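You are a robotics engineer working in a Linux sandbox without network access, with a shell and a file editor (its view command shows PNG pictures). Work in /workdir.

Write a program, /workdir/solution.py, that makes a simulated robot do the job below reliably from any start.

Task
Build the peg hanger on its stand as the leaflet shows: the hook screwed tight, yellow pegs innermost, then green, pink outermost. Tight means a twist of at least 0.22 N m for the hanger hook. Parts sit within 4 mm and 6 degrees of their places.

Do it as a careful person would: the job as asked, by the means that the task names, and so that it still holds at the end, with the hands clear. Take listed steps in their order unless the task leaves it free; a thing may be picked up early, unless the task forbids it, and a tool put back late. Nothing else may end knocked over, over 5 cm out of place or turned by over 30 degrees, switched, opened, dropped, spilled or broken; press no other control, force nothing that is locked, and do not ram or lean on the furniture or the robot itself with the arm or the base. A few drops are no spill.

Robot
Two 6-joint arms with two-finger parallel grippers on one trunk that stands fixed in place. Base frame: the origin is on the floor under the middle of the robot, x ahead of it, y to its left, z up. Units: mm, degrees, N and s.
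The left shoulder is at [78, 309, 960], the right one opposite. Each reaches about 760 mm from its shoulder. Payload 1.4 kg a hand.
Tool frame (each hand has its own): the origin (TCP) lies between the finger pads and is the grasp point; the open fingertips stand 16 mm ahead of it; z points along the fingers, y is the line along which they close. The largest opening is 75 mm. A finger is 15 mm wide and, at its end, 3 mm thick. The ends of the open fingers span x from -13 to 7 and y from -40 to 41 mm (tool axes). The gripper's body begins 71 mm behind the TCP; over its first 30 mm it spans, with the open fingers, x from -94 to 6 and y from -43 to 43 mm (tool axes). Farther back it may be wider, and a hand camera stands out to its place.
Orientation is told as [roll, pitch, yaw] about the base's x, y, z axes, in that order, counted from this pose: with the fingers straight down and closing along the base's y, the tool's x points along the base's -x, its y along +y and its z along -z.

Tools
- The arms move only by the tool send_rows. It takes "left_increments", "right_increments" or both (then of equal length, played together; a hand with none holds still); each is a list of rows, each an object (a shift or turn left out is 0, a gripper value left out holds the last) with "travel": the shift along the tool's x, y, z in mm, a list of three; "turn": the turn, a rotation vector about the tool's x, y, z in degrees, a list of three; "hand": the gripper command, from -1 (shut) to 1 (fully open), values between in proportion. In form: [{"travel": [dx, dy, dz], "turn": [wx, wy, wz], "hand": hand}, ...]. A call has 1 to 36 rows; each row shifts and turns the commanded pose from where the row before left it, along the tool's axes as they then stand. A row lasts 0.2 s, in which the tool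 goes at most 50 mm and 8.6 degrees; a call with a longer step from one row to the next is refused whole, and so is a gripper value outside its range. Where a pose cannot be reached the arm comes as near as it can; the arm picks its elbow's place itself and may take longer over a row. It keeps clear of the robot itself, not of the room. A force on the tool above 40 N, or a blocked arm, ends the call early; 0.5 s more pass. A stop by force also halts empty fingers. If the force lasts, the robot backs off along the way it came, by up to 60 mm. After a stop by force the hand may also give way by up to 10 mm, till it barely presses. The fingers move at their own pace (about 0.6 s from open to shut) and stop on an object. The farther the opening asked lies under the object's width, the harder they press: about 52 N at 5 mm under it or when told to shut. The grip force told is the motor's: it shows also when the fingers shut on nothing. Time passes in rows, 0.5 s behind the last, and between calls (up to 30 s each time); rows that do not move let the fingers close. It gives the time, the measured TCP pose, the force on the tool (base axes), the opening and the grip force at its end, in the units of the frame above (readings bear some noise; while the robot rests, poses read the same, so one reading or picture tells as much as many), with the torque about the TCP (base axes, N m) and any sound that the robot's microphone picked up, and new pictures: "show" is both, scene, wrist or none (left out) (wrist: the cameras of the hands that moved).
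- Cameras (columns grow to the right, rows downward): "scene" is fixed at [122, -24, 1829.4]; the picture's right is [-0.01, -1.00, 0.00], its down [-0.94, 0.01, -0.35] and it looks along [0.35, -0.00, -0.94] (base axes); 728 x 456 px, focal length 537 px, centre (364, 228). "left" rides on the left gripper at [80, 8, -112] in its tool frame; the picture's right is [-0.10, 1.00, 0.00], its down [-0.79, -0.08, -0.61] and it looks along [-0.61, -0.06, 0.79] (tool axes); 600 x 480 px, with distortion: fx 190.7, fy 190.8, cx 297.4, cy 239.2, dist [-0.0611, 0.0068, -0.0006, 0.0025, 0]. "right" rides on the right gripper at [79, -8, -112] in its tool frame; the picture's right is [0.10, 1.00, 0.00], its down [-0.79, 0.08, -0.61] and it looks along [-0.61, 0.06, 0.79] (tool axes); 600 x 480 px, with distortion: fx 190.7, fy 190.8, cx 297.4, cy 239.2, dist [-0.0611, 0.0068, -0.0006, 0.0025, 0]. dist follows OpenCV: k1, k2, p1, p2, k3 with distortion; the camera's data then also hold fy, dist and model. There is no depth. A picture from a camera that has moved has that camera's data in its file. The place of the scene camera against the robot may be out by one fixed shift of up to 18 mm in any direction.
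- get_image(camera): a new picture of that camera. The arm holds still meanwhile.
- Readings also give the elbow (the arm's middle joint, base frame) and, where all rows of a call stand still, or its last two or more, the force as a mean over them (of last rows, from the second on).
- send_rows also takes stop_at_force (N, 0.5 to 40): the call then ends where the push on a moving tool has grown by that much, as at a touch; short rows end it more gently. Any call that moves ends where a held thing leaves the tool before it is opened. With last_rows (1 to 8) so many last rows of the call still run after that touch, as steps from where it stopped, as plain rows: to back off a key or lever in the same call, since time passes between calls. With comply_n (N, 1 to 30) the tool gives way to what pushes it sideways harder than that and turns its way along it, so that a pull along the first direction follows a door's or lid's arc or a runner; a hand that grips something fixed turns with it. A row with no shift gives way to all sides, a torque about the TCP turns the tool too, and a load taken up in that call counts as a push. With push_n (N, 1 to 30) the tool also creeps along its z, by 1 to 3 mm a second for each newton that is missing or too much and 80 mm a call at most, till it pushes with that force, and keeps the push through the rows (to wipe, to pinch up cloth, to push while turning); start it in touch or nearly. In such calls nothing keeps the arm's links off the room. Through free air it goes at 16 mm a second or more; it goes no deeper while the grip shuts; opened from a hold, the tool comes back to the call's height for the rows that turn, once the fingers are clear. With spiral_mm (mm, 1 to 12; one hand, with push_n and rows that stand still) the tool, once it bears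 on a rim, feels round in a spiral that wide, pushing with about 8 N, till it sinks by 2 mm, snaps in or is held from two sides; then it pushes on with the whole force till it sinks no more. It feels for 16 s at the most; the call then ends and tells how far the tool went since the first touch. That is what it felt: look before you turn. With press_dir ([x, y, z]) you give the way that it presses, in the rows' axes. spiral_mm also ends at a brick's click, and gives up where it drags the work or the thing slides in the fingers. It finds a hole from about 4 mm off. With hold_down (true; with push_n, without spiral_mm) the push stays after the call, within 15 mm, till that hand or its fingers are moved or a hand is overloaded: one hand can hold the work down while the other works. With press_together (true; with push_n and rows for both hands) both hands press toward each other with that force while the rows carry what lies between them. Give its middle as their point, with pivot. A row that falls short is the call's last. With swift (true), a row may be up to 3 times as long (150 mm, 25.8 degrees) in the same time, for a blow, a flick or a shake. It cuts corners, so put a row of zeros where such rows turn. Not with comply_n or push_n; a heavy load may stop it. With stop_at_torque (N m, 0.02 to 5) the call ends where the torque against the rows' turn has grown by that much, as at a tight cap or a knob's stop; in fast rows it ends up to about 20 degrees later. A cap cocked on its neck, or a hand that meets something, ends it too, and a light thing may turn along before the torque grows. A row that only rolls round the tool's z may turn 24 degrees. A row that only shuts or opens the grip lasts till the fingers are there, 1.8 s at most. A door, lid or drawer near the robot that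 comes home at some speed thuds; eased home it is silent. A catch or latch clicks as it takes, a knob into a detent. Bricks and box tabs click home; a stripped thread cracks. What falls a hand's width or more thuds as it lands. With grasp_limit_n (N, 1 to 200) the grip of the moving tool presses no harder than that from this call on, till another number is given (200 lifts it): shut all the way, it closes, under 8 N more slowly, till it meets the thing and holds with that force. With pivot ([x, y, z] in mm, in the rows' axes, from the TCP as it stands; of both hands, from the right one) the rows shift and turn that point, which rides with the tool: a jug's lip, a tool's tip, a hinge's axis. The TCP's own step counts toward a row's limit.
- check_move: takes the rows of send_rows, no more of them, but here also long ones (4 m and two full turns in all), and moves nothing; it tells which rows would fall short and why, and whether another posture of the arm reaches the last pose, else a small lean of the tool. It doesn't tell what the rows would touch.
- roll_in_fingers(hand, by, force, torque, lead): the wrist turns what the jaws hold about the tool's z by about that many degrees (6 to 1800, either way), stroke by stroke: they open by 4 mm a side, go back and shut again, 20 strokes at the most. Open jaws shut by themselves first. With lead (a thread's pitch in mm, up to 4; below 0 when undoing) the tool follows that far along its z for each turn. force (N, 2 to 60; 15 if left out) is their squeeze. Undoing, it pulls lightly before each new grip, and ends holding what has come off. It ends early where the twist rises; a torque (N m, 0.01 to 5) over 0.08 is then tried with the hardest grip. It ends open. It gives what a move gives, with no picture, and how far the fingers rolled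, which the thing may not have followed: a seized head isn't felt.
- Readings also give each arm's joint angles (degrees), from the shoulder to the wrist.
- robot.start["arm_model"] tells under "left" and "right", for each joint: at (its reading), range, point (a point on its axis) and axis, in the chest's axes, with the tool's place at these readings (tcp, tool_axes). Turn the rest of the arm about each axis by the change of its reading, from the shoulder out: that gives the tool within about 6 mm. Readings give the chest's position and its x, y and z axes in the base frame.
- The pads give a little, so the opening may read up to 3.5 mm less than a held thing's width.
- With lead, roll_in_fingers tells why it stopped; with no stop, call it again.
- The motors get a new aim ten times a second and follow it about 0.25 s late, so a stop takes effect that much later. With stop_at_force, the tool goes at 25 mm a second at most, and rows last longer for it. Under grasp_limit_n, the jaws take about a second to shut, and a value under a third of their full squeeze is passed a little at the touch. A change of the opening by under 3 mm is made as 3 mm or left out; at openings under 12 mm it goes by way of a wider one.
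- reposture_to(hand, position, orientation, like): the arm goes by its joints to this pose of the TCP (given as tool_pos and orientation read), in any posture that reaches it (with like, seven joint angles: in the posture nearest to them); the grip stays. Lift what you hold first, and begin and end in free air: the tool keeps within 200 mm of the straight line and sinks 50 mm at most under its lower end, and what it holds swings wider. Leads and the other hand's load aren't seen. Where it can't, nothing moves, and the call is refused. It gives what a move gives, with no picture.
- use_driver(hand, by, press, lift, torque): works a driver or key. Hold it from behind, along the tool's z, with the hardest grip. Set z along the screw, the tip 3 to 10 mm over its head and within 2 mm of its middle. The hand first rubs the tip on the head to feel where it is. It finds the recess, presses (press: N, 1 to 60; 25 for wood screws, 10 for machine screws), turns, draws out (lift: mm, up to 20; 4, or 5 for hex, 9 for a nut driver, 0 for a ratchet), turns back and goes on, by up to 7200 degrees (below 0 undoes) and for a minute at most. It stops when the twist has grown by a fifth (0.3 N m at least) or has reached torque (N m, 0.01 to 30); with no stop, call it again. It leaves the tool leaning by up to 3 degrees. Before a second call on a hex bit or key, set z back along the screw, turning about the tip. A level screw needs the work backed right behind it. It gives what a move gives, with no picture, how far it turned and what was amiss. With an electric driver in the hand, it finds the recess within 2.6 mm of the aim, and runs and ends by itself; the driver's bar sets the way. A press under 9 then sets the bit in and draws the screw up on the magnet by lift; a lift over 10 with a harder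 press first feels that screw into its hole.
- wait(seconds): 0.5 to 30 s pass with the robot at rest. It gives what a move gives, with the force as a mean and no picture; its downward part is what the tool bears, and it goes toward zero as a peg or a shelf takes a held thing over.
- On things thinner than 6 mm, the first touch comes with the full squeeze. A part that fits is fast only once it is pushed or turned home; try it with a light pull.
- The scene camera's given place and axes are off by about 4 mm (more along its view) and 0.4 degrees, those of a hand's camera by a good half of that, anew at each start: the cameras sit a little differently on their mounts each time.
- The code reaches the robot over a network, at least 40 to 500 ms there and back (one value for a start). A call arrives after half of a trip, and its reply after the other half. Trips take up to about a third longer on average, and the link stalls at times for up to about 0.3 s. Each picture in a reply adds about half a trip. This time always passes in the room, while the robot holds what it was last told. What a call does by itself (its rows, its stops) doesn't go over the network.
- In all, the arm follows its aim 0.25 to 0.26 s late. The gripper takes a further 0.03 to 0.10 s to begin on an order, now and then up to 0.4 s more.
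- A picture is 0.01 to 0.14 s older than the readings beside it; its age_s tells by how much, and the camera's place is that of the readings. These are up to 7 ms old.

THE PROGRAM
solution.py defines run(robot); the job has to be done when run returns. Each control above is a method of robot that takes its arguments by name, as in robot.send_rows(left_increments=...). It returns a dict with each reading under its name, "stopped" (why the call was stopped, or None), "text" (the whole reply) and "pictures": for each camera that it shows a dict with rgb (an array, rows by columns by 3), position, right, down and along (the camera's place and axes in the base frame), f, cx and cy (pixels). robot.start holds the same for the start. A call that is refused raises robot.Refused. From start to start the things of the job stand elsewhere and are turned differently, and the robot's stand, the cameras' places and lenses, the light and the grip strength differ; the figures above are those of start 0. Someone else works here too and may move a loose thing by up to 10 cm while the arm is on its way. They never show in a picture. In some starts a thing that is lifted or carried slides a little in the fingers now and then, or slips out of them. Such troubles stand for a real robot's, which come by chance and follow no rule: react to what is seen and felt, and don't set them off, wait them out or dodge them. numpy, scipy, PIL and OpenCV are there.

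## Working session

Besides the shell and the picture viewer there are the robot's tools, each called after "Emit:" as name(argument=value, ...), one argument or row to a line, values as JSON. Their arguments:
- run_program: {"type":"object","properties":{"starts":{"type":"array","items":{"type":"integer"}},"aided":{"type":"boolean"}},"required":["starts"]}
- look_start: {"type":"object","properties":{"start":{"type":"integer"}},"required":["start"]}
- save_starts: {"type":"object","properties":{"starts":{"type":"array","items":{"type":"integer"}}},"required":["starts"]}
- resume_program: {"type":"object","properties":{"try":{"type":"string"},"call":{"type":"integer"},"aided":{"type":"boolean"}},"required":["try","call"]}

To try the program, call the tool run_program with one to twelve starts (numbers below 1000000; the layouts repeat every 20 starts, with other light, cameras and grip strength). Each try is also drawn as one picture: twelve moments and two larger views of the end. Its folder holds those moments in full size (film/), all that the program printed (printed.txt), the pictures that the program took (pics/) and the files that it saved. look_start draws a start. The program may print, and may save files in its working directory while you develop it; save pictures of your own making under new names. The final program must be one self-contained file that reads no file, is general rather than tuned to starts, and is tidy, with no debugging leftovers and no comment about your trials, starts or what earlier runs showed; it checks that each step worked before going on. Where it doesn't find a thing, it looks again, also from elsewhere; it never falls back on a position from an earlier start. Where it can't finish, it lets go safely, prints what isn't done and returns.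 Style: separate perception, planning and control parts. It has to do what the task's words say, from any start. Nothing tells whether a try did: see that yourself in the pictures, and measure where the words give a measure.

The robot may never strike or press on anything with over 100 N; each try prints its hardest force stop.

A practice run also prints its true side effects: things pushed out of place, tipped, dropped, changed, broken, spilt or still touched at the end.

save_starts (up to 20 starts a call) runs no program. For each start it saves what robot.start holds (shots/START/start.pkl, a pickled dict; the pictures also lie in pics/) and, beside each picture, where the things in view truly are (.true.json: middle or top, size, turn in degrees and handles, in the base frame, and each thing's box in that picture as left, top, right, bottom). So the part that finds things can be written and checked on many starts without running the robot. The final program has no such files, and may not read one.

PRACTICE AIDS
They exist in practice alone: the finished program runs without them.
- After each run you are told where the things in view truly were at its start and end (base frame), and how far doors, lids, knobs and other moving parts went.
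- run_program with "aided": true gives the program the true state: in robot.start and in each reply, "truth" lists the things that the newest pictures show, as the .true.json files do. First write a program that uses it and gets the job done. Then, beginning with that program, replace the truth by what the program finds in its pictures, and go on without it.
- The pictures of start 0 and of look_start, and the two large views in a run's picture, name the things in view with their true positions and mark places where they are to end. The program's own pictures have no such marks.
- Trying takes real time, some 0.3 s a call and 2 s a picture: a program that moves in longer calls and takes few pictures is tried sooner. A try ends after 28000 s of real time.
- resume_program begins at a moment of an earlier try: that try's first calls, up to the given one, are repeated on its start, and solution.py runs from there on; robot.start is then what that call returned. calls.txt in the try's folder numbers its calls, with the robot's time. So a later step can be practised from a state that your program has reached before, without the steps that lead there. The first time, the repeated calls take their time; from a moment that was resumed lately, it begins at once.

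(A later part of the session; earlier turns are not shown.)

```bash
cd /workdir && sed -n 1,330p src/g_job.py
```

```text
# ======================================================================================
# The job
# ======================================================================================

PARKED = np.array([-55.0, 5, 95, 80, 90, 0])
QUARTERS, ALL_ROUND = range(0, 360, 90), range(0, 360, 15)
# Where a hand goes to look, told for the left one: x, y, z, heading and tilt.
FIRST_LOOKOUTS = ((370, 250, 960, 0, 35), (450, 330, 930, -50, 30), (400, 110, 910, -15, 40))
MORE_LOOKOUTS = ((560, 300, 930, -10, 40), (520, 170, 1000, -20, 15), (430, 30, 1000, -45, 10), (430, 420, 930, 25, 30))
# The same, from the foot of the stand.
HANGER_LOOKOUTS = ((-110, 40, 200, -10, 35), (-10, 130, 200, -65, 35))
# The torque read includes the joints' friction, so the hook is pulled well past the 0.22 N m that make it tight.
SNUG, TIGHT, AMPLY_TIGHT = 0.2, 0.35, 0.48
# How far the hub can turn either way on its tenon.
HUB_PLAY = 1.9


def peg_seat(base, x, y, z):
    return Seat(base, [at(x, y, z + PEG_HEAD, yaw) for yaw in ALL_ROUND], PEG_LENGTH - PEG_HEAD, -PEG_LENGTH * Z, doubt=8)


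@dataclass
class Step:
    """One step of the job: how to tell that it is done, how to work on it, and how many goes it may take."""
    name: str
    done: callable
    work: callable
    goes: int


class Job:
    def __init__(self, robot):
        self.robot, self.world = robot, World(robot.start)
        self.planner = Planner(self.world)
        self.hands = {side: Hand(robot, self.world, side) for side in self.world.limbs}
        new = self.world.new
        self.leaflet, self.rack, self.stand = new(LEAFLET, "white"), new(RACK, "wood"), new(STAND, "wood", loose=False)
        self.hub, self.hook, self.rails = new(HUB, "white"), new(HOOK, "white"), new(RAILS, "wood")
        self.arms = [new(ARM, "blue") for _ in range(4)]
        self.pegs = {colour: [new(PEG, colour) for _ in range(4)] for colour in PEG_COLOURS}
        self.holes = [peg_seat(self.rack, x, y, RACK_TOP) for x, y in RACK_HOLES]
        self.tenon = Seat(self.stand, [at(z=POST_TOP, yaw=yaw) for yaw in QUARTERS], TENON_TOP - POST_TOP, np.zeros(3))
        self.sockets = [Seat(self.hub, [at(yaw=yaw) @ at(SOCKET - TONGUE, 0, HUB_TOP + ARM_THICK)],
                             -TONGUE_END - ARM_THICK, np.array([TONGUE, 0, TONGUE_END])) for yaw in QUARTERS]
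        self.stud = Seat(self.hub, [at(z=STUD_TOP - 1.5, yaw=yaw) for yaw in ALL_ROUND], 1.5, np.zeros(3), screw=70)
        self.rings = {colour: [peg_seat(arm, x, 0, 0) for arm in self.arms] for colour, x in zip(PEG_COLOURS, RINGS)}
        self.surveyed = self.inspected = self.tight = False
        self.screwed, self.fumbles, self.latest, self.square = 0.0, 0, None, None

    # ---- The leaflet's steps

    def steps(self):
        def mounting(name, things, seats, spare=()):
            locked = not spare and self.screwed > 150
            return Step(name, lambda: locked or all(map(self.world.filled, seats)), lambda: self.mount(things, seats, spare),
                        10 + 5 * len(seats))

        yield Step("find the parts", lambda: self.surveyed, self.survey, 4)
        yield mounting("put the hub on the stand", [self.hub], [self.tenon])
        yield mounting("put the arms into the hub", self.arms, self.sockets)
        yield Step("check the arms", lambda: self.inspected or self.hook.holder or self.screwed, self.inspect, 8)
        yield mounting("put the hook on the hub", [self.hook], [self.stud])
        yield Step("screw the hook tight", lambda: self.tight, self.tighten, 10)
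        for colour, pegs in self.pegs.items():
            yield mounting(f"hang the {colour} pegs", pegs, self.rings[colour], self.holes)
        yield Step("check the hanger", lambda: self.inspected, self.inspect, 8)

    def open_steps(self):
        return [step for step in self.steps() if not step.done()]

    def build(self):
        """Works on the first open step, and after a setback gets clear and goes on, until all is done or one will not go."""
        goes, trouble = collections.Counter(), None
        for step in iter(lambda: next(iter(self.open_steps()), None), None):
            goes[step.name] += 1
            if goes[step.name] > step.goes:
                print(f"Cannot {step.name}: {trouble or 'it does not come right'}.")
                break
            DUMP(f"{step.name.replace(' ', '_')}_{goes[step.name]}")
            trouble = self.attempt(step.work)
        for _ in range(4):
            if not self.attempt(self.finish):
                break
        for step in self.open_steps():
            print("Not done:", step.name)

    def attempt(self, work):
        """Does some work and gives the setback that it met, if any; a refused call or a failed sum counts as one."""
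        try:
            self.recover()
            work()
        except Exception as setback:
            LOG("SETBACK", setback)
            return setback

    def finish(self):
        for thing in self.things_held():
            self.lay_aside(self.hands[thing.holder.side], thing)
        for hand in self.hands.values():
            self.park(hand)

    def next_seat(self, seats, things):
        """The seat to fill next: opposite a filled one, to keep the hanger level, or else the farthest."""
        world = self.world
        supply = np.mean([world.pose(thing)[:3, 3] for thing in things if thing.place is not None], axis=0)

        def urgency(seat):
            spot = apply(world.pose(seat.base), seat.poses[0][:3, 3])
            opposite = seats[(seats.index(seat) + 2) % len(seats)]
            return world.occupant(seat) is not None, world.filled(opposite), spot[0] + 0.3 * norm(spot - supply)

        return max((seat for seat in seats if not world.filled(seat)), key=urgency)

    def mount(self, things, seats, spare):
        """Carries one of the things to the next seat or, where no single grasp will do, a stage nearer to it."""
        world = self.world
        carry, held = None, next((thing for thing in self.things_held()), None)
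        if not held:
            self.find(things)
            if all(map(world.filled, seats)):
                return
        seat = self.next_seat(seats, things)
        if not held and world.occupant(seat) and not self.inspected:
            return self.inspect()
        if not held:
            free = [world.occupant(seat)] if world.occupant(seat) else [thing for thing in things if thing.seat not in seats]
            carry = self.plan(free, seat, spare)
            self.pick(carry)
            held = carry.thing
        if not carry or not self.still_possible(carry):
            carry = self.plan([held], seat, spare, Grasp(inverse(world.grip(held)), held.holder.opening + 1, 1.3))
        self.place(carry)

    def things_held(self):
        return [thing for thing in self.world.things if thing.holder]

    def plan(self, things, seat, stopovers, grip=None):
        carry = self.planner.plan(things, seat, [other for other in stopovers if not self.world.occupant(other)], grip)
        if carry is None:
            for view in () if grip else self.tour(FIRST_LOOKOUTS):
                self.search(view, fallen=True)
            raise Setback(f"no way to bring the {things[0]} to its place")
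        LOG("PLAN", carry.thing, carry.limb.side, carry.score, carry.grasp.width, self.world.pose(carry.thing)[:3, 3], carry.goal.pose[:3, 3], carry.goal.seat is seat, (carry.goal.pose @ carry.grasp.tool)[:3, 2])
        return carry

    def still_possible(self, carry):
        """Whether the thing sits in the fingers about as planned."""
        grip = self.world.grip(carry.thing)
        slip = between(carry.grasp.tool, inverse(grip))
        LOG("grip", slip)
        return norm(slip[:3]) < 4 and norm(slip[3:]) < 5 and np.isfinite(
            ease(carry.limb, (carry.goal.pose @ inverse(grip))[None], carry.goal.depth)[0])

    def recover(self):
        """Gets both hands into free air; a thing that has given trouble time and again is laid aside."""
        for hand in self.hands.values():
            held = self.world.held_by(hand.limb)
            if held and hand.limb.opening < 3:
                held = self.world.forget(held)
            if hand.refuge is not None:
                if not held:
                    hand.fingers(min(FULL_OPENING, max(hand.limb.opening + 10, 30)))
                hand.withdraw()
            self.fumbles += bool(held)
            if held and self.fumbles > 2:
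                self.lay_aside(hand, held)

    # ---- The hook

    def tighten(self):
        """Screws the hook down by quarter turns, with a new grip for each."""
        world, hand = self.world, self.hands["left"]
        for stroke in range(32):
            hook = world.pose(self.hook)
            upright = at(*hook[:3, 3], yaw_of(hook))
            grasp = max(TURNING_GRASPS, key=lambda grasp: free_turn(hand.limb, upright @ grasp.tool, hook[:3, 3]))
            tool = upright @ grasp.tool
            refuge = shifted(tool, 1.4 * way_in(tool))
            if not stroke:
                self.go(hand, refuge, FULL_OPENING)
                self.look_at_hanger(hand, self.hook)
            hand.refuge = hand.limb.joints_for(refuge)
            hand.glide(tool, 12 if stroke else 8, calming=7)
            hand.correct()
            for attempt in range(3):
                self.look_at_hanger(hand, self.hook)
                tool = pose(upright[:3, :3], world.pose(self.hook)[:3, 3]) @ grasp.tool
                LOG("hook", self.screwed, (inverse(world.pose(self.hub)) @ world.pose(self.hook))[:3, 3], between(hand.tool(), tool), yaw_of(world.pose(self.hub)))
                if norm(between(hand.tool(), tool)[:3]) < 2.2 + 0.5 * attempt:
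                    break
                hand.settle(tool, 1.5, 2, tries=2)
            if not hand.grasp(grasp.width):
                raise Setback("the hook was missed by the fingers")
            self.stroke(hand, grasp)
            hand.relax()
            hand.fingers(FULL_OPENING)
            if self.tight:
                return self.retire(hand, self.hook)
        raise Setback("the hook does not come tight")

    def stroke(self, hand, grasp):
        """Turns the hook as far as the arm can swing, or until it is tight."""
        world, before = self.world, hand.tool()
        centre = world.pose(self.hook)[:3, 3]
        height = apply(inverse(world.pose(self.hub)), centre)[2]
        try:
            hand.turn(centre, -np.clip(free_turn(hand.limb, before, centre) - 12, 2, 95), 2.5, SNUG)
        except Resistance:
            self.tight, self.square = self.pull_tight(hand, centre), world.pose(self.hub) @ at(yaw=HUB_PLAY)
        finally:
            angle = -between(before, hand.tool())[5]
            self.screwed += angle
            hub = world.locate(self.hub)
            local = at(z=max(HOOK_HOME, height - THREAD_PITCH * angle / 360),
                       yaw=yaw_of(inverse(hub[0]) @ hand.tool() @ inverse(grasp.tool)))
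            world.put(self.hook, hub[0] @ local, (0.5, 0.5, 0.7, 0.7, 0.7, 3), hub)
            self.hook.seat = self.stud
            LOG("stroke", angle, hand.reply[hand.side + "_torque"], hand.reply[hand.side + "_ft_force"])

    def pull_tight(self, hand, centre):
        """Turns on by small steps while the torque rises; False if it does not, or the arm can go no farther."""
        torques = []
        while len(torques) < 14 and free_turn(hand.limb, hand.tool(), centre) > 3:
            hand.turn(centre, -2, 0)
            torques.append(hand.reply[hand.side + "_torque"][2])
            LOG("pull", torques[-1], hand.limb.opening)
            if min(torques[-2:]) > TIGHT and (torques[-1] > AMPLY_TIGHT or sum(np.greater(torques, TIGHT)) > 4):
                return True
        return False

    # ---- Looking

    def search(self, view, fallen=False):
        """Hunts a picture for all things whose place is unknown: where they belong or, if asked, lying anyhow."""
        world = self.world
        for thing in (self.leaflet, self.rack, self.stand):
            world.discover(view, [thing], thing.part.rests)
        for thing in (self.hub, self.hook):
            world.discover(view, [thing], [at()])
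        if self.surveyed:
            world.discover(view, self.arms, [at(z=ARM_THICK)], support=self.rails)
            for things, seat in [([self.hub], self.tenon), *((self.arms, socket) for socket in self.sockets), ([self.hook], self.stud)]:
                world.expect(view, things, seat)
        else:
            world.discover(view, self.arms, [at(z=RAIL_TOP + ARM_THICK)])
        world.read_holes(view, self.holes + (sum(self.rings.values(), []) if self.tight else []), self.pegs)
        for things in ([self.hub], self.arms, [self.hook], *self.pegs.values()) if fallen else ():
            for support in [None] + [self.rack] * (self.rack.place is not None):
                world.discover(view, things, things[0].part.rests, PROPPED, support)

    def scene(self):
        return self.world.view("scene", self.robot.get_image(camera="scene")["pictures"]["scene"])

    def overview(self):
        for hand in self.hands.values():
            self.park(hand)
        return self.scene()

    def visits(self, lookouts, origin=(0, 0, 0)):
        """Brings each hand in turn to each of these places."""
        for side, sign in (("right", -1), ("left", 1)):
            hand = self.hands[side]
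            for x, y, z, heading, tilt in lookouts:
                self.go(hand, lookout(hand.limb, np.add(origin, (x, sign * y, z)), sign * heading, tilt), FULL_OPENING)
                yield hand

    def tour(self, lookouts):
        """Hand pictures from these places; known things are measured in them, or forgotten if they are not there."""
        world = self.world
        for hand in self.visits(lookouts):
            view = hand.view()
            for thing in sorted(world.known(self.rails), key=lambda thing: (thing is not self.stand, thing.part is PEG)):
                if thing.place is not None and norm(world.pose(thing)[:3, 3] - view.told[:3, 3]) < 480 + thing.part.body.radius:
                    if world.measure(view, thing, None if thing.seat in self.holes else KNOCK) is False:
                        if thing.loose and not thing.seat:
                            world.forget(thing)
            yield view

    def survey(self):
        world = self.world
        self.search(self.scene())
        for hand in self.hands.values():
            hand.sweep([PARKED])
        self.search(self.scene())
        for view in self.tour(FIRST_LOOKOUTS):
            self.search(view)
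        self.find([self.stand, self.rack, self.hub, self.hook, *self.arms, *itertools.chain(*self.pegs.values())])
        self.study_stand(self.hands["left"])
        middle = np.mean([world.pose(arm)[:3, 3] for arm in self.arms], axis=0)
        world.put(self.rails, at(*middle[:2], TABLE, yaw_of(world.pose(self.arms[0]))), RESTING, world.locate(self.arms[0]))
        self.surveyed = True

    def study_stand(self, hand):
        for index, heading in enumerate((-20, -55)):
            self.go(hand, lookout(hand.limb, self.world.pose(self.stand)[:3, 3] + (TENON_TOP + 35) * Z, heading, 35), FULL_OPENING)
            view = hand.view()
            if not self.world.measure(view, self.stand, KNOCK):
                raise Setback("the stand is not where it seemed")
            if not index:
                self.world.square_up(view, self.stand)
            LOG("STAND", self.world.pose(self.stand)[:3, 3], yaw_of(self.world.pose(self.stand)))

    def inspect(self):
        """Looks at the hanger from all sides; a part that no picture shows in its place counts as lost."""
        world, parts = self.world, self.hanger()
        looks = [self.look_at_hanger(hand, *parts) for hand in self.visits(HANGER_LOOKOUTS, world.pose(self.stand)[:3, 3])]
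        for part in parts:
            verdicts = [seen[part] for seen in looks]
            LOG("INSPECT", part, verdicts)
            if part.part is PEG or not self.screwed:
                if False in verdicts and True not in verdicts:
                    self.lose(part, "is no longer in its place")
                if world.stack(part) == [part]:
                    world.judge(part)
        self.inspected = True

    def find(self, things):
        """Looks for those things whose place is unknown, from above and then with each hand."""
        if all(thing.place is not None for thing in things):
            return
        LOG("FIND", [str(thing) for thing in things if thing.place is None])
        for view in itertools.chain([self.overview()], self.tour(MORE_LOOKOUTS), self.tour(FIRST_LOOKOUTS)):
            self.search(view, fallen=True)
            if all(thing.place is not None for thing in things):
                return
        raise Setback(f"the {next(thing for thing in things if thing.place is None)} is nowhere to be seen")

    def look(self, hand, *things, passing=()):
```

```bash
cd /workdir && sed -n 330,600p src/g_job.py; cat dev/hooks.py dev/full.py dev/build.py dev/ed.py dev/st.py
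```

```text
    def look(self, hand, *things, passing=()):
        """Takes a hand's picture, seeks the stand and these things in it, and measures some others in passing."""
        self.latest, sought = hand.view(), (self.stand, *things)
        things = dict.fromkeys(thing for thing in (*sought, *passing) if thing and thing.place is not None)
        return {thing: self.world.measure(self.latest, thing, KNOCK if thing in sought else None) for thing in things}

    def look_at_hanger(self, hand, *things):
        """The same for the hanger, which sits loosely on the stand and may have rocked, as may its arms."""
        frame = [thing for thing in self.hanger() if thing.part in (HUB, ARM)]
        for thing in frame:
            if thing is self.hub:
                self.world.jostle(thing, (0.1, 0.1, 0.1, 0.7, 0.7, 1))
            else:
                self.world.jostle(thing, (0.05, 0.05, 0.05, 0.1, 0.1, 0.4), TONGUE * X)
        return self.look(hand, *things, passing=frame[::-1])

    def look_at_seat(self, hand, seat, thing=None):
        """The same for a seat and the thing in it, or for a thing on the table."""
        if seat and seat not in self.holes:
            return self.look_at_hanger(hand, seat.base, thing)
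        return self.look(hand, seat.base if seat else thing, passing=[thing] + self.nearby(thing) if thing else ())

    def lose(self, thing, why):
        """Forgets where a thing was, hunts the latest picture for it, and breaks off the step."""
        self.world.forget(thing)
        self.search(self.latest, fallen=True)
        raise Setback(f"the {thing} {why}")

    def nearby(self, thing, count=2):
        place = self.world.pose(thing)[:3, 3]
        others = [other for other in self.world.known(thing, self.leaflet, self.rails) if not other.holder]
        return sorted(others, key=lambda other: norm(self.world.pose(other)[:3, 3] - place))[:count]

    def hanger(self):
        """The parts that are on the stand, the hub first."""
        return self.world.stack(self.stand)[1:]

    # ---- Moving

    def go(self, hand, tool, opening=None):
        for other in self.hands.values():
            if other is not hand:
                self.park(other)
        self.travel(hand, hand.limb.joints_for(tool), opening)

    def travel(self, hand, joints, opening=None):
        waypoints = self.planner.route(hand.limb, joints, opening)
        if waypoints is None:
            raise Setback("no clear way")
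        hand.sweep(waypoints, opening)

    def park(self, hand):
        if np.abs(hand.target - PARKED).max() > 3:
            self.travel(hand, PARKED)

    @staticmethod
    def standoff(tool, thing):
        """Where an empty hand waits before it takes the thing at this pose, and after it lets go."""
        return shifted(tool, way_in(tool) * (1 if thing.part in (PEG, ARM) else 1.4))

    def retire(self, hand, thing):
        hand.refuge = hand.limb.joints_for(self.standoff(hand.tool(), thing))
        hand.withdraw()

    def pick(self, carry):
        world, hand, thing, grasp = self.world, self.hands[carry.limb.side], carry.thing, carry.grasp
        planned, seat = world.pose(thing) @ grasp.tool, thing.seat
        away = way_out(seat.depth if seat else 0, planned)
        self.go(hand, self.standoff(planned, thing), grasp.opening)
        hand.refuge = hand.target
        for attempt in range(5):
            seen = self.look_at_seat(hand, seat, thing)[thing]
            if not attempt and (seen is False or not (seen or seat)):
                self.lose(thing, "is not where it was")
            goal = world.pose(thing) @ grasp.tool
            if seat and thing.part is PEG:
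                goal = pose(planned[:3, :3], goal[:3, 3])
            moved, miss = between(planned, goal), between(hand.tool(), goal)
            LOG("pick", miss, moved)
            if seen is False or norm(moved[:3]) > (14 if attempt else 8) or norm(moved[3:]) > 8:
                raise Setback(f"the {thing} has moved")
            if not attempt:
                hand.settle(shifted(goal, 5 * Z), 4, 4, tries=1)
            elif norm(miss[:2]) > 1.5 + 0.3 * attempt or abs(miss[2]) > 1 + 0.3 * attempt:
                hand.settle(goal, 1.8, 1.5)
            else:
                break
        if not hand.grasp(grasp.width):
            self.lose(thing, "was missed by the fingers")
        self.fumbles = 0
        place, jacobian = world.locate(thing)
        tool = hand.tool()
        centred = shifted(place, tool[:3, 1] * (tool[:3, 1] @ (tool[:3, 3] - (place @ grasp.tool)[:3, 3])))
        world.put(thing, centred, spread(1.2, 2), (place, jacobian), hand.limb)
        hand.refuge = hand.limb.joints_for(shifted(tool, place[:3, 3] - centred[:3, 3] + away))
        if seat and thing.part is PEG:
            self.draw(hand, thing, place)
        hand.withdraw()
        self.check_grip(hand, thing)

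    def draw(self, hand, peg, home):
        """Eases a peg's handles up into its hole; off the middle, they catch under the rim."""
        def lacking(rise):
            return apply(home, (rise - PEG_HANDLES) * Z) - apply(self.world.pose(peg), -PEG_HANDLES * Z)

        for attempt in range(6):
            hand.glide(shifted(hand.tool(), lacking(12)), 3, calming=4)
            hand.correct()
            LOG("draw", attempt, lacking(12))
            hand.glide(shifted(hand.tool(), lacking(28)), 0.7, calming=3, wobble=1.2 + 0.6 * attempt)
            LOG("draw", attempt, lacking(28), hand.reply[hand.side + "_ft_force"])
            if lacking(23)[2] < 0:
                return
        raise Setback(f"the {peg} does not come out")

    def check_grip(self, hand, thing, seat=None, shift=SLIP):
        self.look_at_seat(hand, seat)
        seen = self.world.measure(self.latest, thing, shift)
        if hand.limb.opening < 3 or seen is False and shift is SLIP:
            raise Setback(f"the {thing} is not in the fingers as it should be")

    def place(self, carry):
        world, hand, thing, seat = self.world, self.hands[carry.limb.side], carry.thing, carry.goal.seat
        if seat:
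            local = min(seat.poses, key=lambda local: norm(between(world.pose(seat.base) @ local, carry.goal.pose)))
            self.insert(hand, thing, seat, local)
            if seat.base in self.arms:
                self.straighten(hand, thing, seat)
        else:
            self.set_down(hand, thing, carry.goal.pose)
        place, jacobian = world.locate(thing)
        world.put(thing, place, spread(1.2, 2), (place, jacobian))
        thing.seat, self.inspected = seat, False
        if seat is self.stud:
            self.screwed = 0.0
            self.stroke(hand, carry.grasp)
        hand.relax()
        hand.fingers(carry.grasp.opening)
        if thing in self.hanger():
            world.jostle(self.hub, (0.3, 0.3, 0.2, 1.5, 1.5, 1))
        self.retire(hand, thing)
        if self.look_at_seat(hand, seat, thing)[thing] is False:
            self.lose(thing, "did not stay where it was put")
        LOG("PLACED", thing, between(carry.goal.pose, world.pose(thing)))
        if seat:
            world.judge(thing)

    def straighten(self, hand, peg, ring):
        """With a peg in its ring for a handle, turns the hanger to the middle of its play on the stand."""
        world = self.world
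        world.jostle(self.hub, (0, 0, 0, 0, 0, 2))
        LOG("tie", world.misfit(peg, ring)[0])
        world.tie(peg, ring, 3)
        askew = np.mean([yaw_of(inverse(self.square @ arm.seat.poses[0]) @ world.pose(arm)) for arm in self.arms if arm.seat])
        LOG("askew", askew)
        if abs(askew) > 0.6:
            spot, centre = world.pose(peg), world.pose(self.hub)[:3, 3]
            before, shift = hand.tool(), between(spot, swung(spot, centre, -np.clip(askew, -3, 3)))[:3]
            hand.glide(shifted(hand.limb.chain(hand.target)[0], shift), 2, calming=6)
            world.swing(self.hub, -askew * np.clip(between(before, hand.tool())[:3] @ shift / (shift @ shift), 0, 1))

    def set_down(self, hand, thing, goal):
        tool = goal @ inverse(self.world.grip(thing))
        self.go(hand, shifted(tool, 0.7 * way_out(0, tool)))
        hand.refuge = hand.target
        self.check_grip(hand, thing)
        hand.glide(shifted(goal, -2 * Z) @ inverse(self.world.grip(thing)), 4, 1)

    def lay_aside(self, hand, thing):
        """Lets a held thing down on a free part of the table, where it has to be found anew."""
        tool = self.planner.resting_place(hand.limb, thing)
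        self.go(hand, shifted(tool, way_in(tool)))
        hand.refuge = hand.target
        hand.glide(tool)
        self.world.forget(thing)
        hand.fingers(FULL_OPENING)
        hand.withdraw()

    def insert(self, hand, thing, seat, local):
        """Lines a held thing up over its seat by sight, and works it in with a light touch."""
        world, peg = self.world, thing.part is PEG

        def home():
            return world.pose(seat.base) @ local

        def tool_for(place, rise, probe=np.zeros(6)):
            return place @ nudge(at(*seat.tip + rise * Z), probe) @ at(*-seat.tip) @ inverse(world.grip(thing))

        def tip_miss():
            return apply(inverse(home()) @ world.pose(thing), seat.tip) - seat.tip

        def astray():
            """Whether the thing has slid off the seat's mouth."""
            at_mouth = seat.tip + max(0, seat.depth - tip_miss()[2]) * Z
            return norm((apply(inverse(home()) @ world.pose(thing), at_mouth) - seat.tip)[:2]) > seat.doubt + 0.8

        def hover(slack):
            for attempt in range(4):
                hand.settle(tool_for(home(), seat.depth + 8), slack, 3.5, apply(home(), seat.tip + (seat.depth + 8) * Z), 2)
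                self.check_grip(hand, thing, seat)
                LOG("hover", tip_miss(), between(home(), world.pose(thing))[3:])
                if norm(tip_miss()[:2]) < slack + 0.3 * attempt:
                    break
            return home()

        def sink(aim, rise, stride, probes):
            """Goes down until the tip is no higher than this; where it is held up, goes on with the next probe.

            A ring gives way to a peg, so a peg keeps to its first aim.
            """
            for stall, probe in enumerate(probes):
                before = np.inf
                while tip_miss()[2] < before - 2:
                    before = tip_miss()[2]
                    tool = tool_for(aim if peg else home(), max(rise, before - stride), probe)
                    hand.glide(tool, stride / 6, (not peg) + stall / 2, 5)
                    self.check_grip(hand, thing, seat, PIVOT)
                    LOG("sink", stall, tip_miss(), between(home(), world.pose(thing))[3:], between(aim, home()))
                    if astray():
                        return False
                    if tip_miss()[2] < rise + (4 if peg else 2.5):
                        return True
            return False

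        bearings = rot(np.outer(137 * np.arange(10), Z)) @ X
        spiral = [np.r_[0.6 * np.sqrt(n) * bearing, 0, 0, (0, 0, 2, -2)[n % 4] * (1 + n // 4)] for n, bearing in enumerate(bearings)]
        rocking = (np.r_[tip_miss()[:2], 0, 2.2 * bearing] for bearing in bearings)
        self.go(hand, tool_for(home(), seat.depth + 18))
        hand.refuge = hand.target
        self.check_grip(hand, thing, seat)
        for first in range(0, len(spiral), 2):
            aim = hover({PEG: 2.2, HOOK: 1}.get(thing.part, 1.5))
            if sink(aim, max(seat.depth - (9 if peg else 6), 0), 20 if peg else 16, spiral[first:first + 2]):
                if sink(aim, 0, 14 + seat.depth / 3.5, spiral[:6 if peg else 1]) or not peg and sink(aim, 0, 5, rocking):
                    return
                break
        raise Setback(f"the {thing} does not go in")


def run(robot):
    Job(robot).build()


def DUMP(*arguments):
    pass
"""development logging"""
import lib,time,pickle,traceback
from lib import *
T0=time.time();F=open('log.txt','w');J=None;N=[0];buf=[];CALLS=[0,0.]
def log(*a):
    if a and a[0]=="SETBACK" and not isinstance(a[1],Setback):a=a+(traceback.format_exc(),)
    if buf:print('   see',' | '.join(buf),file=F);buf.clear()
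    if a:print(f'[{CALLS[1]:.0f}]',*[f'{x:.2f}' if isinstance(x,(float,np.floating)) else x for x in a],file=F,flush=True)
def trace(view,thing,fit,place,expected):
    if fit:d=between(place,fit.pose);s=d+fit.pull;buf.append(f'{thing.part.name} {fit.quality:.2f}/{fit.seen:.1f}/{fit.evidence:.0f} {norm(d[:3]):.1f} X{s@np.linalg.solve(expected+fit.covariance,s):.0f}')
    else:buf.append(thing.part.name+' -')
def show(view,things):
    W=J.world
    if not hasattr(view,'n'):
        log();N[0]+=1;view.n=N[0];view.shown=set();view.png=cv2.imencode('.png',view.image.astype(np.uint8))[1];buf.insert(0,f'#{N[0]}')
    view.shown|=set(things);view.pose=W.camera(view)[0]
    pickle.dump(dict(camera=view.camera,jpg=view.png,pose=view.pose,told=view.told,focal=view.focal,middle=view.middle,dist=view.distortion,things=[(t.part.name,t.colour,W.pose(t),bool(t.holder),t in view.shown) for t in W.known()],tools={k:(l.tool()[0],l.opening) for k,l in W.limbs.items()}),open(f'v{view.n:03d}.pkl','wb'))
_measure,_search=World.measure,Job.search
def measure(self,view,thing,*a):
    if not hasattr(view,'n'):show(view,[])
    r=_measure(self,view,thing,*a);show(view,[thing]);return r
def search(self,view,*a,**k):
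    if not hasattr(view,'n'):show(view,[])
    before=set(self.world.known());_search(self,view,*a,**k);show(view,self.world.known())
    for t in set(self.world.known())-before:
        if self.surveyed:P=self.world.pose(t);log('FOUND',t,P[:3,3],P[2,:3],yawof(P),'seat' if t.seat else '')
World.measure,Job.search=measure,search
KNOWN=("time","left_","right_","chest","left joints allow","right joints allow")
def note(hand,reply):
    CALLS[1]=reply['time']
    extra=[l for l in reply['text'].splitlines() if not l.startswith(KNOWN)]
    if extra and not all(l.startswith(('Done','Moved','done')) for l in extra):
        if extra!=note.last:log('TEXT',hand.side,extra,*([reply[hand.side+k] for k in('_ft_force','_torque','_tool_pos')]+[hand.tool()[:3,3]] if reply['stopped'] else []))
        note.last=extra
note.last=None
def seats():return [J.tenon,J.stud]+J.holes+J.sockets+sum(J.rings.values(),[])
def dump(name):
    W=J.world;S=seats();name=f'd{J.robot.calls:04d}_{name}'
    pickle.dump(dict(flags={k:getattr(J,k) for k in('surveyed','inspected','tight','screwed','square')},mean=W.belief.mean,cov=W.belief.covariance,things=[(t.place,t.holder and t.holder.side,t.seat and S.index(t.seat),t.home) for t in W.things],hands={k:(h.aim,h.target,h.misses,h.limb.joints,h.limb.opening,h.refuge) for k,h in J.hands.items()}),open(name+'.pkl','wb'));log('DUMP',name,'call',J.robot.calls,'real',round(time.time()-T0),'cpu',round(time.process_time()))
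lib.LOG=log;lib.TRACE=trace;lib.NOTE=note;lib.DUMP=dump
class Counted:
    def __init__(s,robot,start):s.robot,s.start,s.calls,s.Refused=robot,start,0,robot.Refused
    def __getattr__(s,k):
        s.calls+=1;return getattr(s.robot,k)
def job(robot):
    global J
    pickle.dump(dict(robot.start),open('start.pkl','wb'))
    J=Job(Counted(robot,robot.start));return J
def restore(robot,path,start):
    global J
    J=Job(Counted(robot,pickle.load(open(start,'rb'))));W=J.world;d=pickle.load(open(path,'rb'));S=seats()
    W.belief.mean,W.belief.covariance=d['mean'],d['cov']
    for t,(p,h,s,*o) in zip(W.things,d['things']):t.place,t.holder,t.seat,t.home=p,h and W.limbs[h],None if s is None else S[s],(o or [True])[0]
    J.__dict__.update(d.get('flags',{}))
    for k,h in J.hands.items():h.aim,h.target,h.misses,h.limb.joints,h.limb.opening,h.refuge=d['hands'][k];h.reply=robot.start
    return J
import sys;sys.path.insert(0,'/workdir/dev')
import hooks
from hooks import *
def run(robot):
    J=job(robot)
    try:J.build()
    except Exception:log(traceback.format_exc());print(traceback.format_exc())
    log('END')
"""concatenates src into a self-contained solution.py without the development hooks"""
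import ast,glob,re,sys
HOOKS={'LOG','TRACE','SHOW','NOTE','DUMP'}
text=''.join(open(f).read() for f in sorted(glob.glob('/workdir/src/[a-z]_*.py')))
drop=set()
for node in ast.walk(ast.parse(text)):
    if isinstance(node,ast.FunctionDef) and node.name in HOOKS or isinstance(node,ast.Expr) and isinstance(node.value,ast.Call) and getattr(node.value.func,'id','') in HOOKS:
        drop|=set(range(node.lineno,node.end_lineno+1))
text='\n'.join(l for i,l in enumerate(text.split('\n'),1) if i not in drop)
text=re.sub(r'\n{4,}','\n\n\n',text).rstrip()+'\n'
tree=ast.parse(text)
names=[n.id for n in ast.walk(tree) if isinstance(n,ast.Name)]+[n.attr for n in ast.walk(tree) if isinstance(n,ast.Attribute)]
for n in ast.walk(tree):
    if isinstance(n,(ast.FunctionDef,ast.ClassDef)) and n.name not in names and not n.name.startswith('__') and n.name!='run':print('unused',n.name)
    if isinstance(n,ast.Name) and isinstance(n.ctx,ast.Store) and names.count(n.id)==1 and n.id!='_':print('unused',n.id,n.lineno)
out=sys.argv[1] if len(sys.argv)>1 else '/workdir/solution.py'
open(out,'w').write(text);print(out,text.count('\n'),'lines; longest',max(map(len,text.split('\n'))))
def sub(f,a,b):
    f='/workdir/src/'+[x for x in __import__('os').listdir('/workdir/src') if x.startswith(f)][0]
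    s=open(f).read();assert s.count(a)==1,(f,a,s.count(a));open(f,'w').write(s.replace(a,b))
def between_(f,a,b,new):
    f='/workdir/src/'+[x for x in __import__('os').listdir('/workdir/src') if x.startswith(f)][0]
    s=open(f).read();assert s.count(a)==1,(f,a,s.count(a));i=s.index(a);j=s.index(b,i+1) if b else len(s);open(f,'w').write(s[:i]+new+s[j:])
"""usage: st.py run [dump glob]  -> J restored"""
import sys,os,glob;sys.path.insert(0,'/workdir/dev')
os.chdir('/tmp')
import hooks
from hooks import *
class R:
    Refused=Exception
def load(run,pat='d*'):
    D=f'/workdir/runs/{run}';f=sorted(glob.glob(f'{D}/{pat}.pkl'))[-1];print(f)
    R.start=pickle.load(open(D+'/start.pkl','rb'))
    return restore(R,f,D+'/start.pkl')
```

```bash
cd /workdir && grep -c "SETBACK" runs/0{27,28,29,30}_start*/log.txt | grep -v ":0"; grep -h "blocked" runs/0{28,30}_start{67,87}/log.txt | cut -c1-330 | head -12; cat dev/m7.py; cat dev/m5.py
```

```text
runs/027_start53/log.txt:31
runs/027_start56/log.txt:5
runs/027_start58/log.txt:17
runs/027_start63/log.txt:1
runs/027_start65/log.txt:2
runs/027_start77/log.txt:2
runs/028_start53/log.txt:1
runs/028_start66/log.txt:3
runs/028_start67/log.txt:16
runs/028_start71/log.txt:25
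runs/028_start72/log.txt:6
runs/028_start73/log.txt:1
runs/028_start75/log.txt:2
runs/029_start63/log.txt:2
runs/029_start67/log.txt:3
runs/029_start71/log.txt:1
runs/029_start79/log.txt:1
runs/029_start80/log.txt:3
runs/029_start83/log.txt:6
runs/029_start92/log.txt:1
runs/030_start103/log.txt:3
runs/030_start84/log.txt:29
runs/030_start87/log.txt:3
[2066] TEXT left ['stops so far: 1', 'stopped in row 17 (left hand): the arm was blocked; the commanded pose is now the measured one'] [-0.3, -1.0, -0.2] [0.0, 0.0, 0.03] [428.0, -287.7, 990.2] [ 456.2  -268.12  872.86]
[2066] SETBACK stopped in row 17 (left hand): the arm was blocked; the commanded pose is now the measured one
[2068] TEXT left ['stops so far: 2', 'stopped in row 5 (left hand): the arm was blocked; the commanded pose is now the measured one'] [0.2, 0.6, 0.5] [-0.05, 0.02, -0.02] [426.3, -290.3, 988.8] [ 456.   -267.91  943.34]
[2068] SETBACK stopped in row 5 (left hand): the arm was blocked; the commanded pose is now the measured one
[2071] TEXT left ['stops so far: 3', 'stopped in row 5 (left hand): the arm was blocked; the commanded pose is now the measured one'] [-0.8, 0.1, -0.9] [0.01, 0.0, -0.02] [425.8, -289.6, 987.5] [ 454.44 -270.46  941.84]
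[2071] SETBACK stopped in row 5 (left hand): the arm was blocked; the commanded pose is now the measured one
import sys,glob,re;sys.path.insert(0,'/workdir/dev')
from lib import *
for D in sorted(glob.glob('/workdir/runs/030_start*')):
    L=open(D+'/log.txt').read()
    for n,tie in re.findall(r'see #(\d+) [^\n]*\n[^\n]*sink[^\n]*\n[^\n]*tie \[([^]]*)\]',L):
        tie=np.array(tie.split(),float)
        if norm(tie[:2])<2.5:continue
        v,d=loadview(f'{D}/v{int(n):03d}.pkl');T=d['things']
        peg=next(M for name,c,M,h,u in T if h)
        i=min((i for i,t in enumerate(T) if t[0]=='arm'),key=lambda i:norm(T[i][2][:2,3]-peg[:2,3]))
        hub=next(M for name,c,M,h,u in T if name=='hub');A=T[i][2]
        ang=np.degrees(np.cross(peg[:2,3]-hub[:2,3],tie[:2])/norm(peg[:2,3]-hub[:2,3])**2)
        row=[]
        for P in (A,swung(A,hub[:3,3],ang)):
            m=Matcher(v,ARM,'blue',screens_of(d,i));f=m.features(P);px=v.project(apply(P,f.points))
            off,found=m.edges.seek(px,f.normals,2.5)
            o=[]
            for z in(0,-ARM_THICK):
                k=found&f.outer&(np.abs(f.points[:,2]-z)<.01)&(np.abs(f.normals[:,1])>.8)
                up=v.project(apply(P,f.points[k]+Z))-px[k];s=(up*f.normals[k]).sum(1)
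                o.append((np.median(off[k]*np.sign(s)),np.median(off[k]/s),k.sum()))
            row.append(f'growth {(o[0][0]-o[1][0])/2:5.2f}px thick {o[0][1]-o[1][1]:5.2f}mm')
        e=apply(inverse(A),v.pose[:3,3])
        print(D[-3:],n,v.camera,tie,f'{ang:.1f}',*row,'eye',e.round())
import sys;sys.path.insert(0,'/workdir/dev')
from st import *
import io,contextlib,re
m=lambda a:(a+45)%90-45
for D in sorted(glob.glob(f'/workdir/runs/{sys.argv[1]}_start*')):
    out=[]
    for pat in('d*put_the_hook*_1','d*screw*_1','d*yellow_pegs_1','d*green_pegs_1','d*pink_pegs_1','d*'):
        with contextlib.redirect_stdout(io.StringIO()):J=load(D.split('/')[-1],pat)
        W=J.world
        try:
            A=[W.occupant(s) for s in J.sockets];h=yawof(W.pose(J.hub))
            out.append(f'{m(h-45):4.1f}:'+' '.join(f'{m(yawof(W.pose(a))-h):4.1f}' for a in A))
        except Exception:out.append('-')
    print(D[-3:],' | '.join(out))grep: runs/028_start87/log.txt: No such file or directory
grep: runs/030_start67/log.txt: No such file or directory
```

```bash
cd /workdir && cat > dev/m8.py <<'EOF'
"""looks after tightening in which no frame part was seen"""
import glob,re,sys
for f in sorted(glob.glob('/workdir/runs/0[23][0-9]_start*/log.txt')):
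    if f<'/workdir/runs/025':continue
    on=False;n=0;bad=[]
    for l in open(f):
        if 'screw_the_hook' in l:on=True
        if on and l.startswith('   see'):
            items=re.findall(r'(arm|hub) ([\d.]+)/([\d.]+)/(\d+)',l)
            if len(re.findall(r'(arm|hub) ',l))>=3:
                n+=1
                if not any(float(q)>.55 for _,q,s,e in items):bad.append(l.split()[1])
    if bad:print(f[14:-8],n,bad)
EOF
python3 dev/m8.py
```

```text
025_start40 134 ['#72', '#73', '#74', '#75', '#76', '#77', '#78', '#79', '#80', '#81', '#82', '#83', '#84', '#85', '#86', '#87', '#88', '#89', '#90', '#91', '#92', '#93', '#94', '#95', '#96', '#97', '#98', '#99', '#100', '#101', '#102', '#103', '#104', '#105', '#106', '#107', '#108', '#109', '#110', '#111', '#116', '#117', '#118', '#119', '#120', '#121', '#127', '#128', '#129', '#130', '#131', '#132', '#133', '#137', '#138', '#139', '#140', '#141', '#142', '#143', '#144', '#148', '#149', '#150', '#151', '#152', '#153', '#160', '#161', '#162', '#163', '#164', '#165', '#166', '#167', '#168', '#169', '#175', '#176', '#177', '#178', '#179', '#180', '#190', '#191', '#192', '#193', '#194', '#195', '#196', '#197', '#202', '#203', '#204', '#205', '#206', '#207', '#213', '#214', '#215', '#216', '#217', '#218', '#219', '#220', '#221', '#222', '#223', '#227', '#228', '#229', '#230', '#231', '#232', '#233', '#237', '#238', '#239', '#240', '#241', '#242', '#243', '#244', '#245', '#249', '#250', '#251', '#252', '#253', '#254', '#255', '#256', '#257', '#258']
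025_start42 41 ['#92', '#93', '#94', '#95', '#96', '#97', '#98', '#99', '#100', '#101', '#102', '#103', '#104', '#105', '#106', '#107', '#108', '#109', '#110', '#111', '#112', '#113', '#114', '#115', '#116', '#117', '#118', '#119', '#120', '#121', '#122', '#123', '#124', '#125', '#126', '#127', '#128', '#129', '#130', '#131', '#132']
025_start45 120 ['#78', '#79', '#80', '#81', '#82', '#83', '#84', '#85', '#86', '#87', '#88', '#89', '#90', '#91', '#92', '#93', '#94', '#95', '#96', '#97', '#98', '#99', '#100', '#101', '#102', '#103', '#104', '#105', '#106', '#107', '#108', '#109', '#114', '#115', '#116', '#117', '#118', '#119', '#123', '#124', '#125', '#126', '#127', '#128', '#133', '#134', '#135', '#136', '#137', '#138', '#142', '#143', '#144', '#145', '#146', '#147', '#154', '#155', '#156', '#157', '#158', '#159', '#160', '#161', '#162', '#163', '#164', '#165', '#169', '#170', '#171', '#172', '#173', '#174', '#178', '#179', '#180', '#181', '#182', '#183', '#184', '#185', '#189', '#190', '#191', '#192', '#193', '#194', '#199', '#200', '#201', '#202', '#203', '#204', '#205', '#206', '#207', '#211', '#212', '#213', '#214', '#215', '#216', '#217', '#222', '#223', '#224', '#225', '#226', '#227', '#231', '#232', '#233', '#234', '#235', '#236', '#237', '#238', '#239', '#240']
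030_start84 156 ['#235', '#236', '#237', '#239', '#240', '#241', '#243', '#245', '#246', '#261', '#262', '#263', '#264', '#265', '#266', '#268', '#269', '#270', '#275', '#276', '#277', '#279', '#286', '#287', '#288', '#289', '#290', '#291', '#295', '#296', '#299', '#301', '#302', '#304', '#307', '#309', '#310', '#311', '#312', '#313', '#315', '#316', '#317', '#318', '#320', '#321', '#322', '#324', '#325', '#326', '#328', '#330', '#331', '#332', '#333']
```

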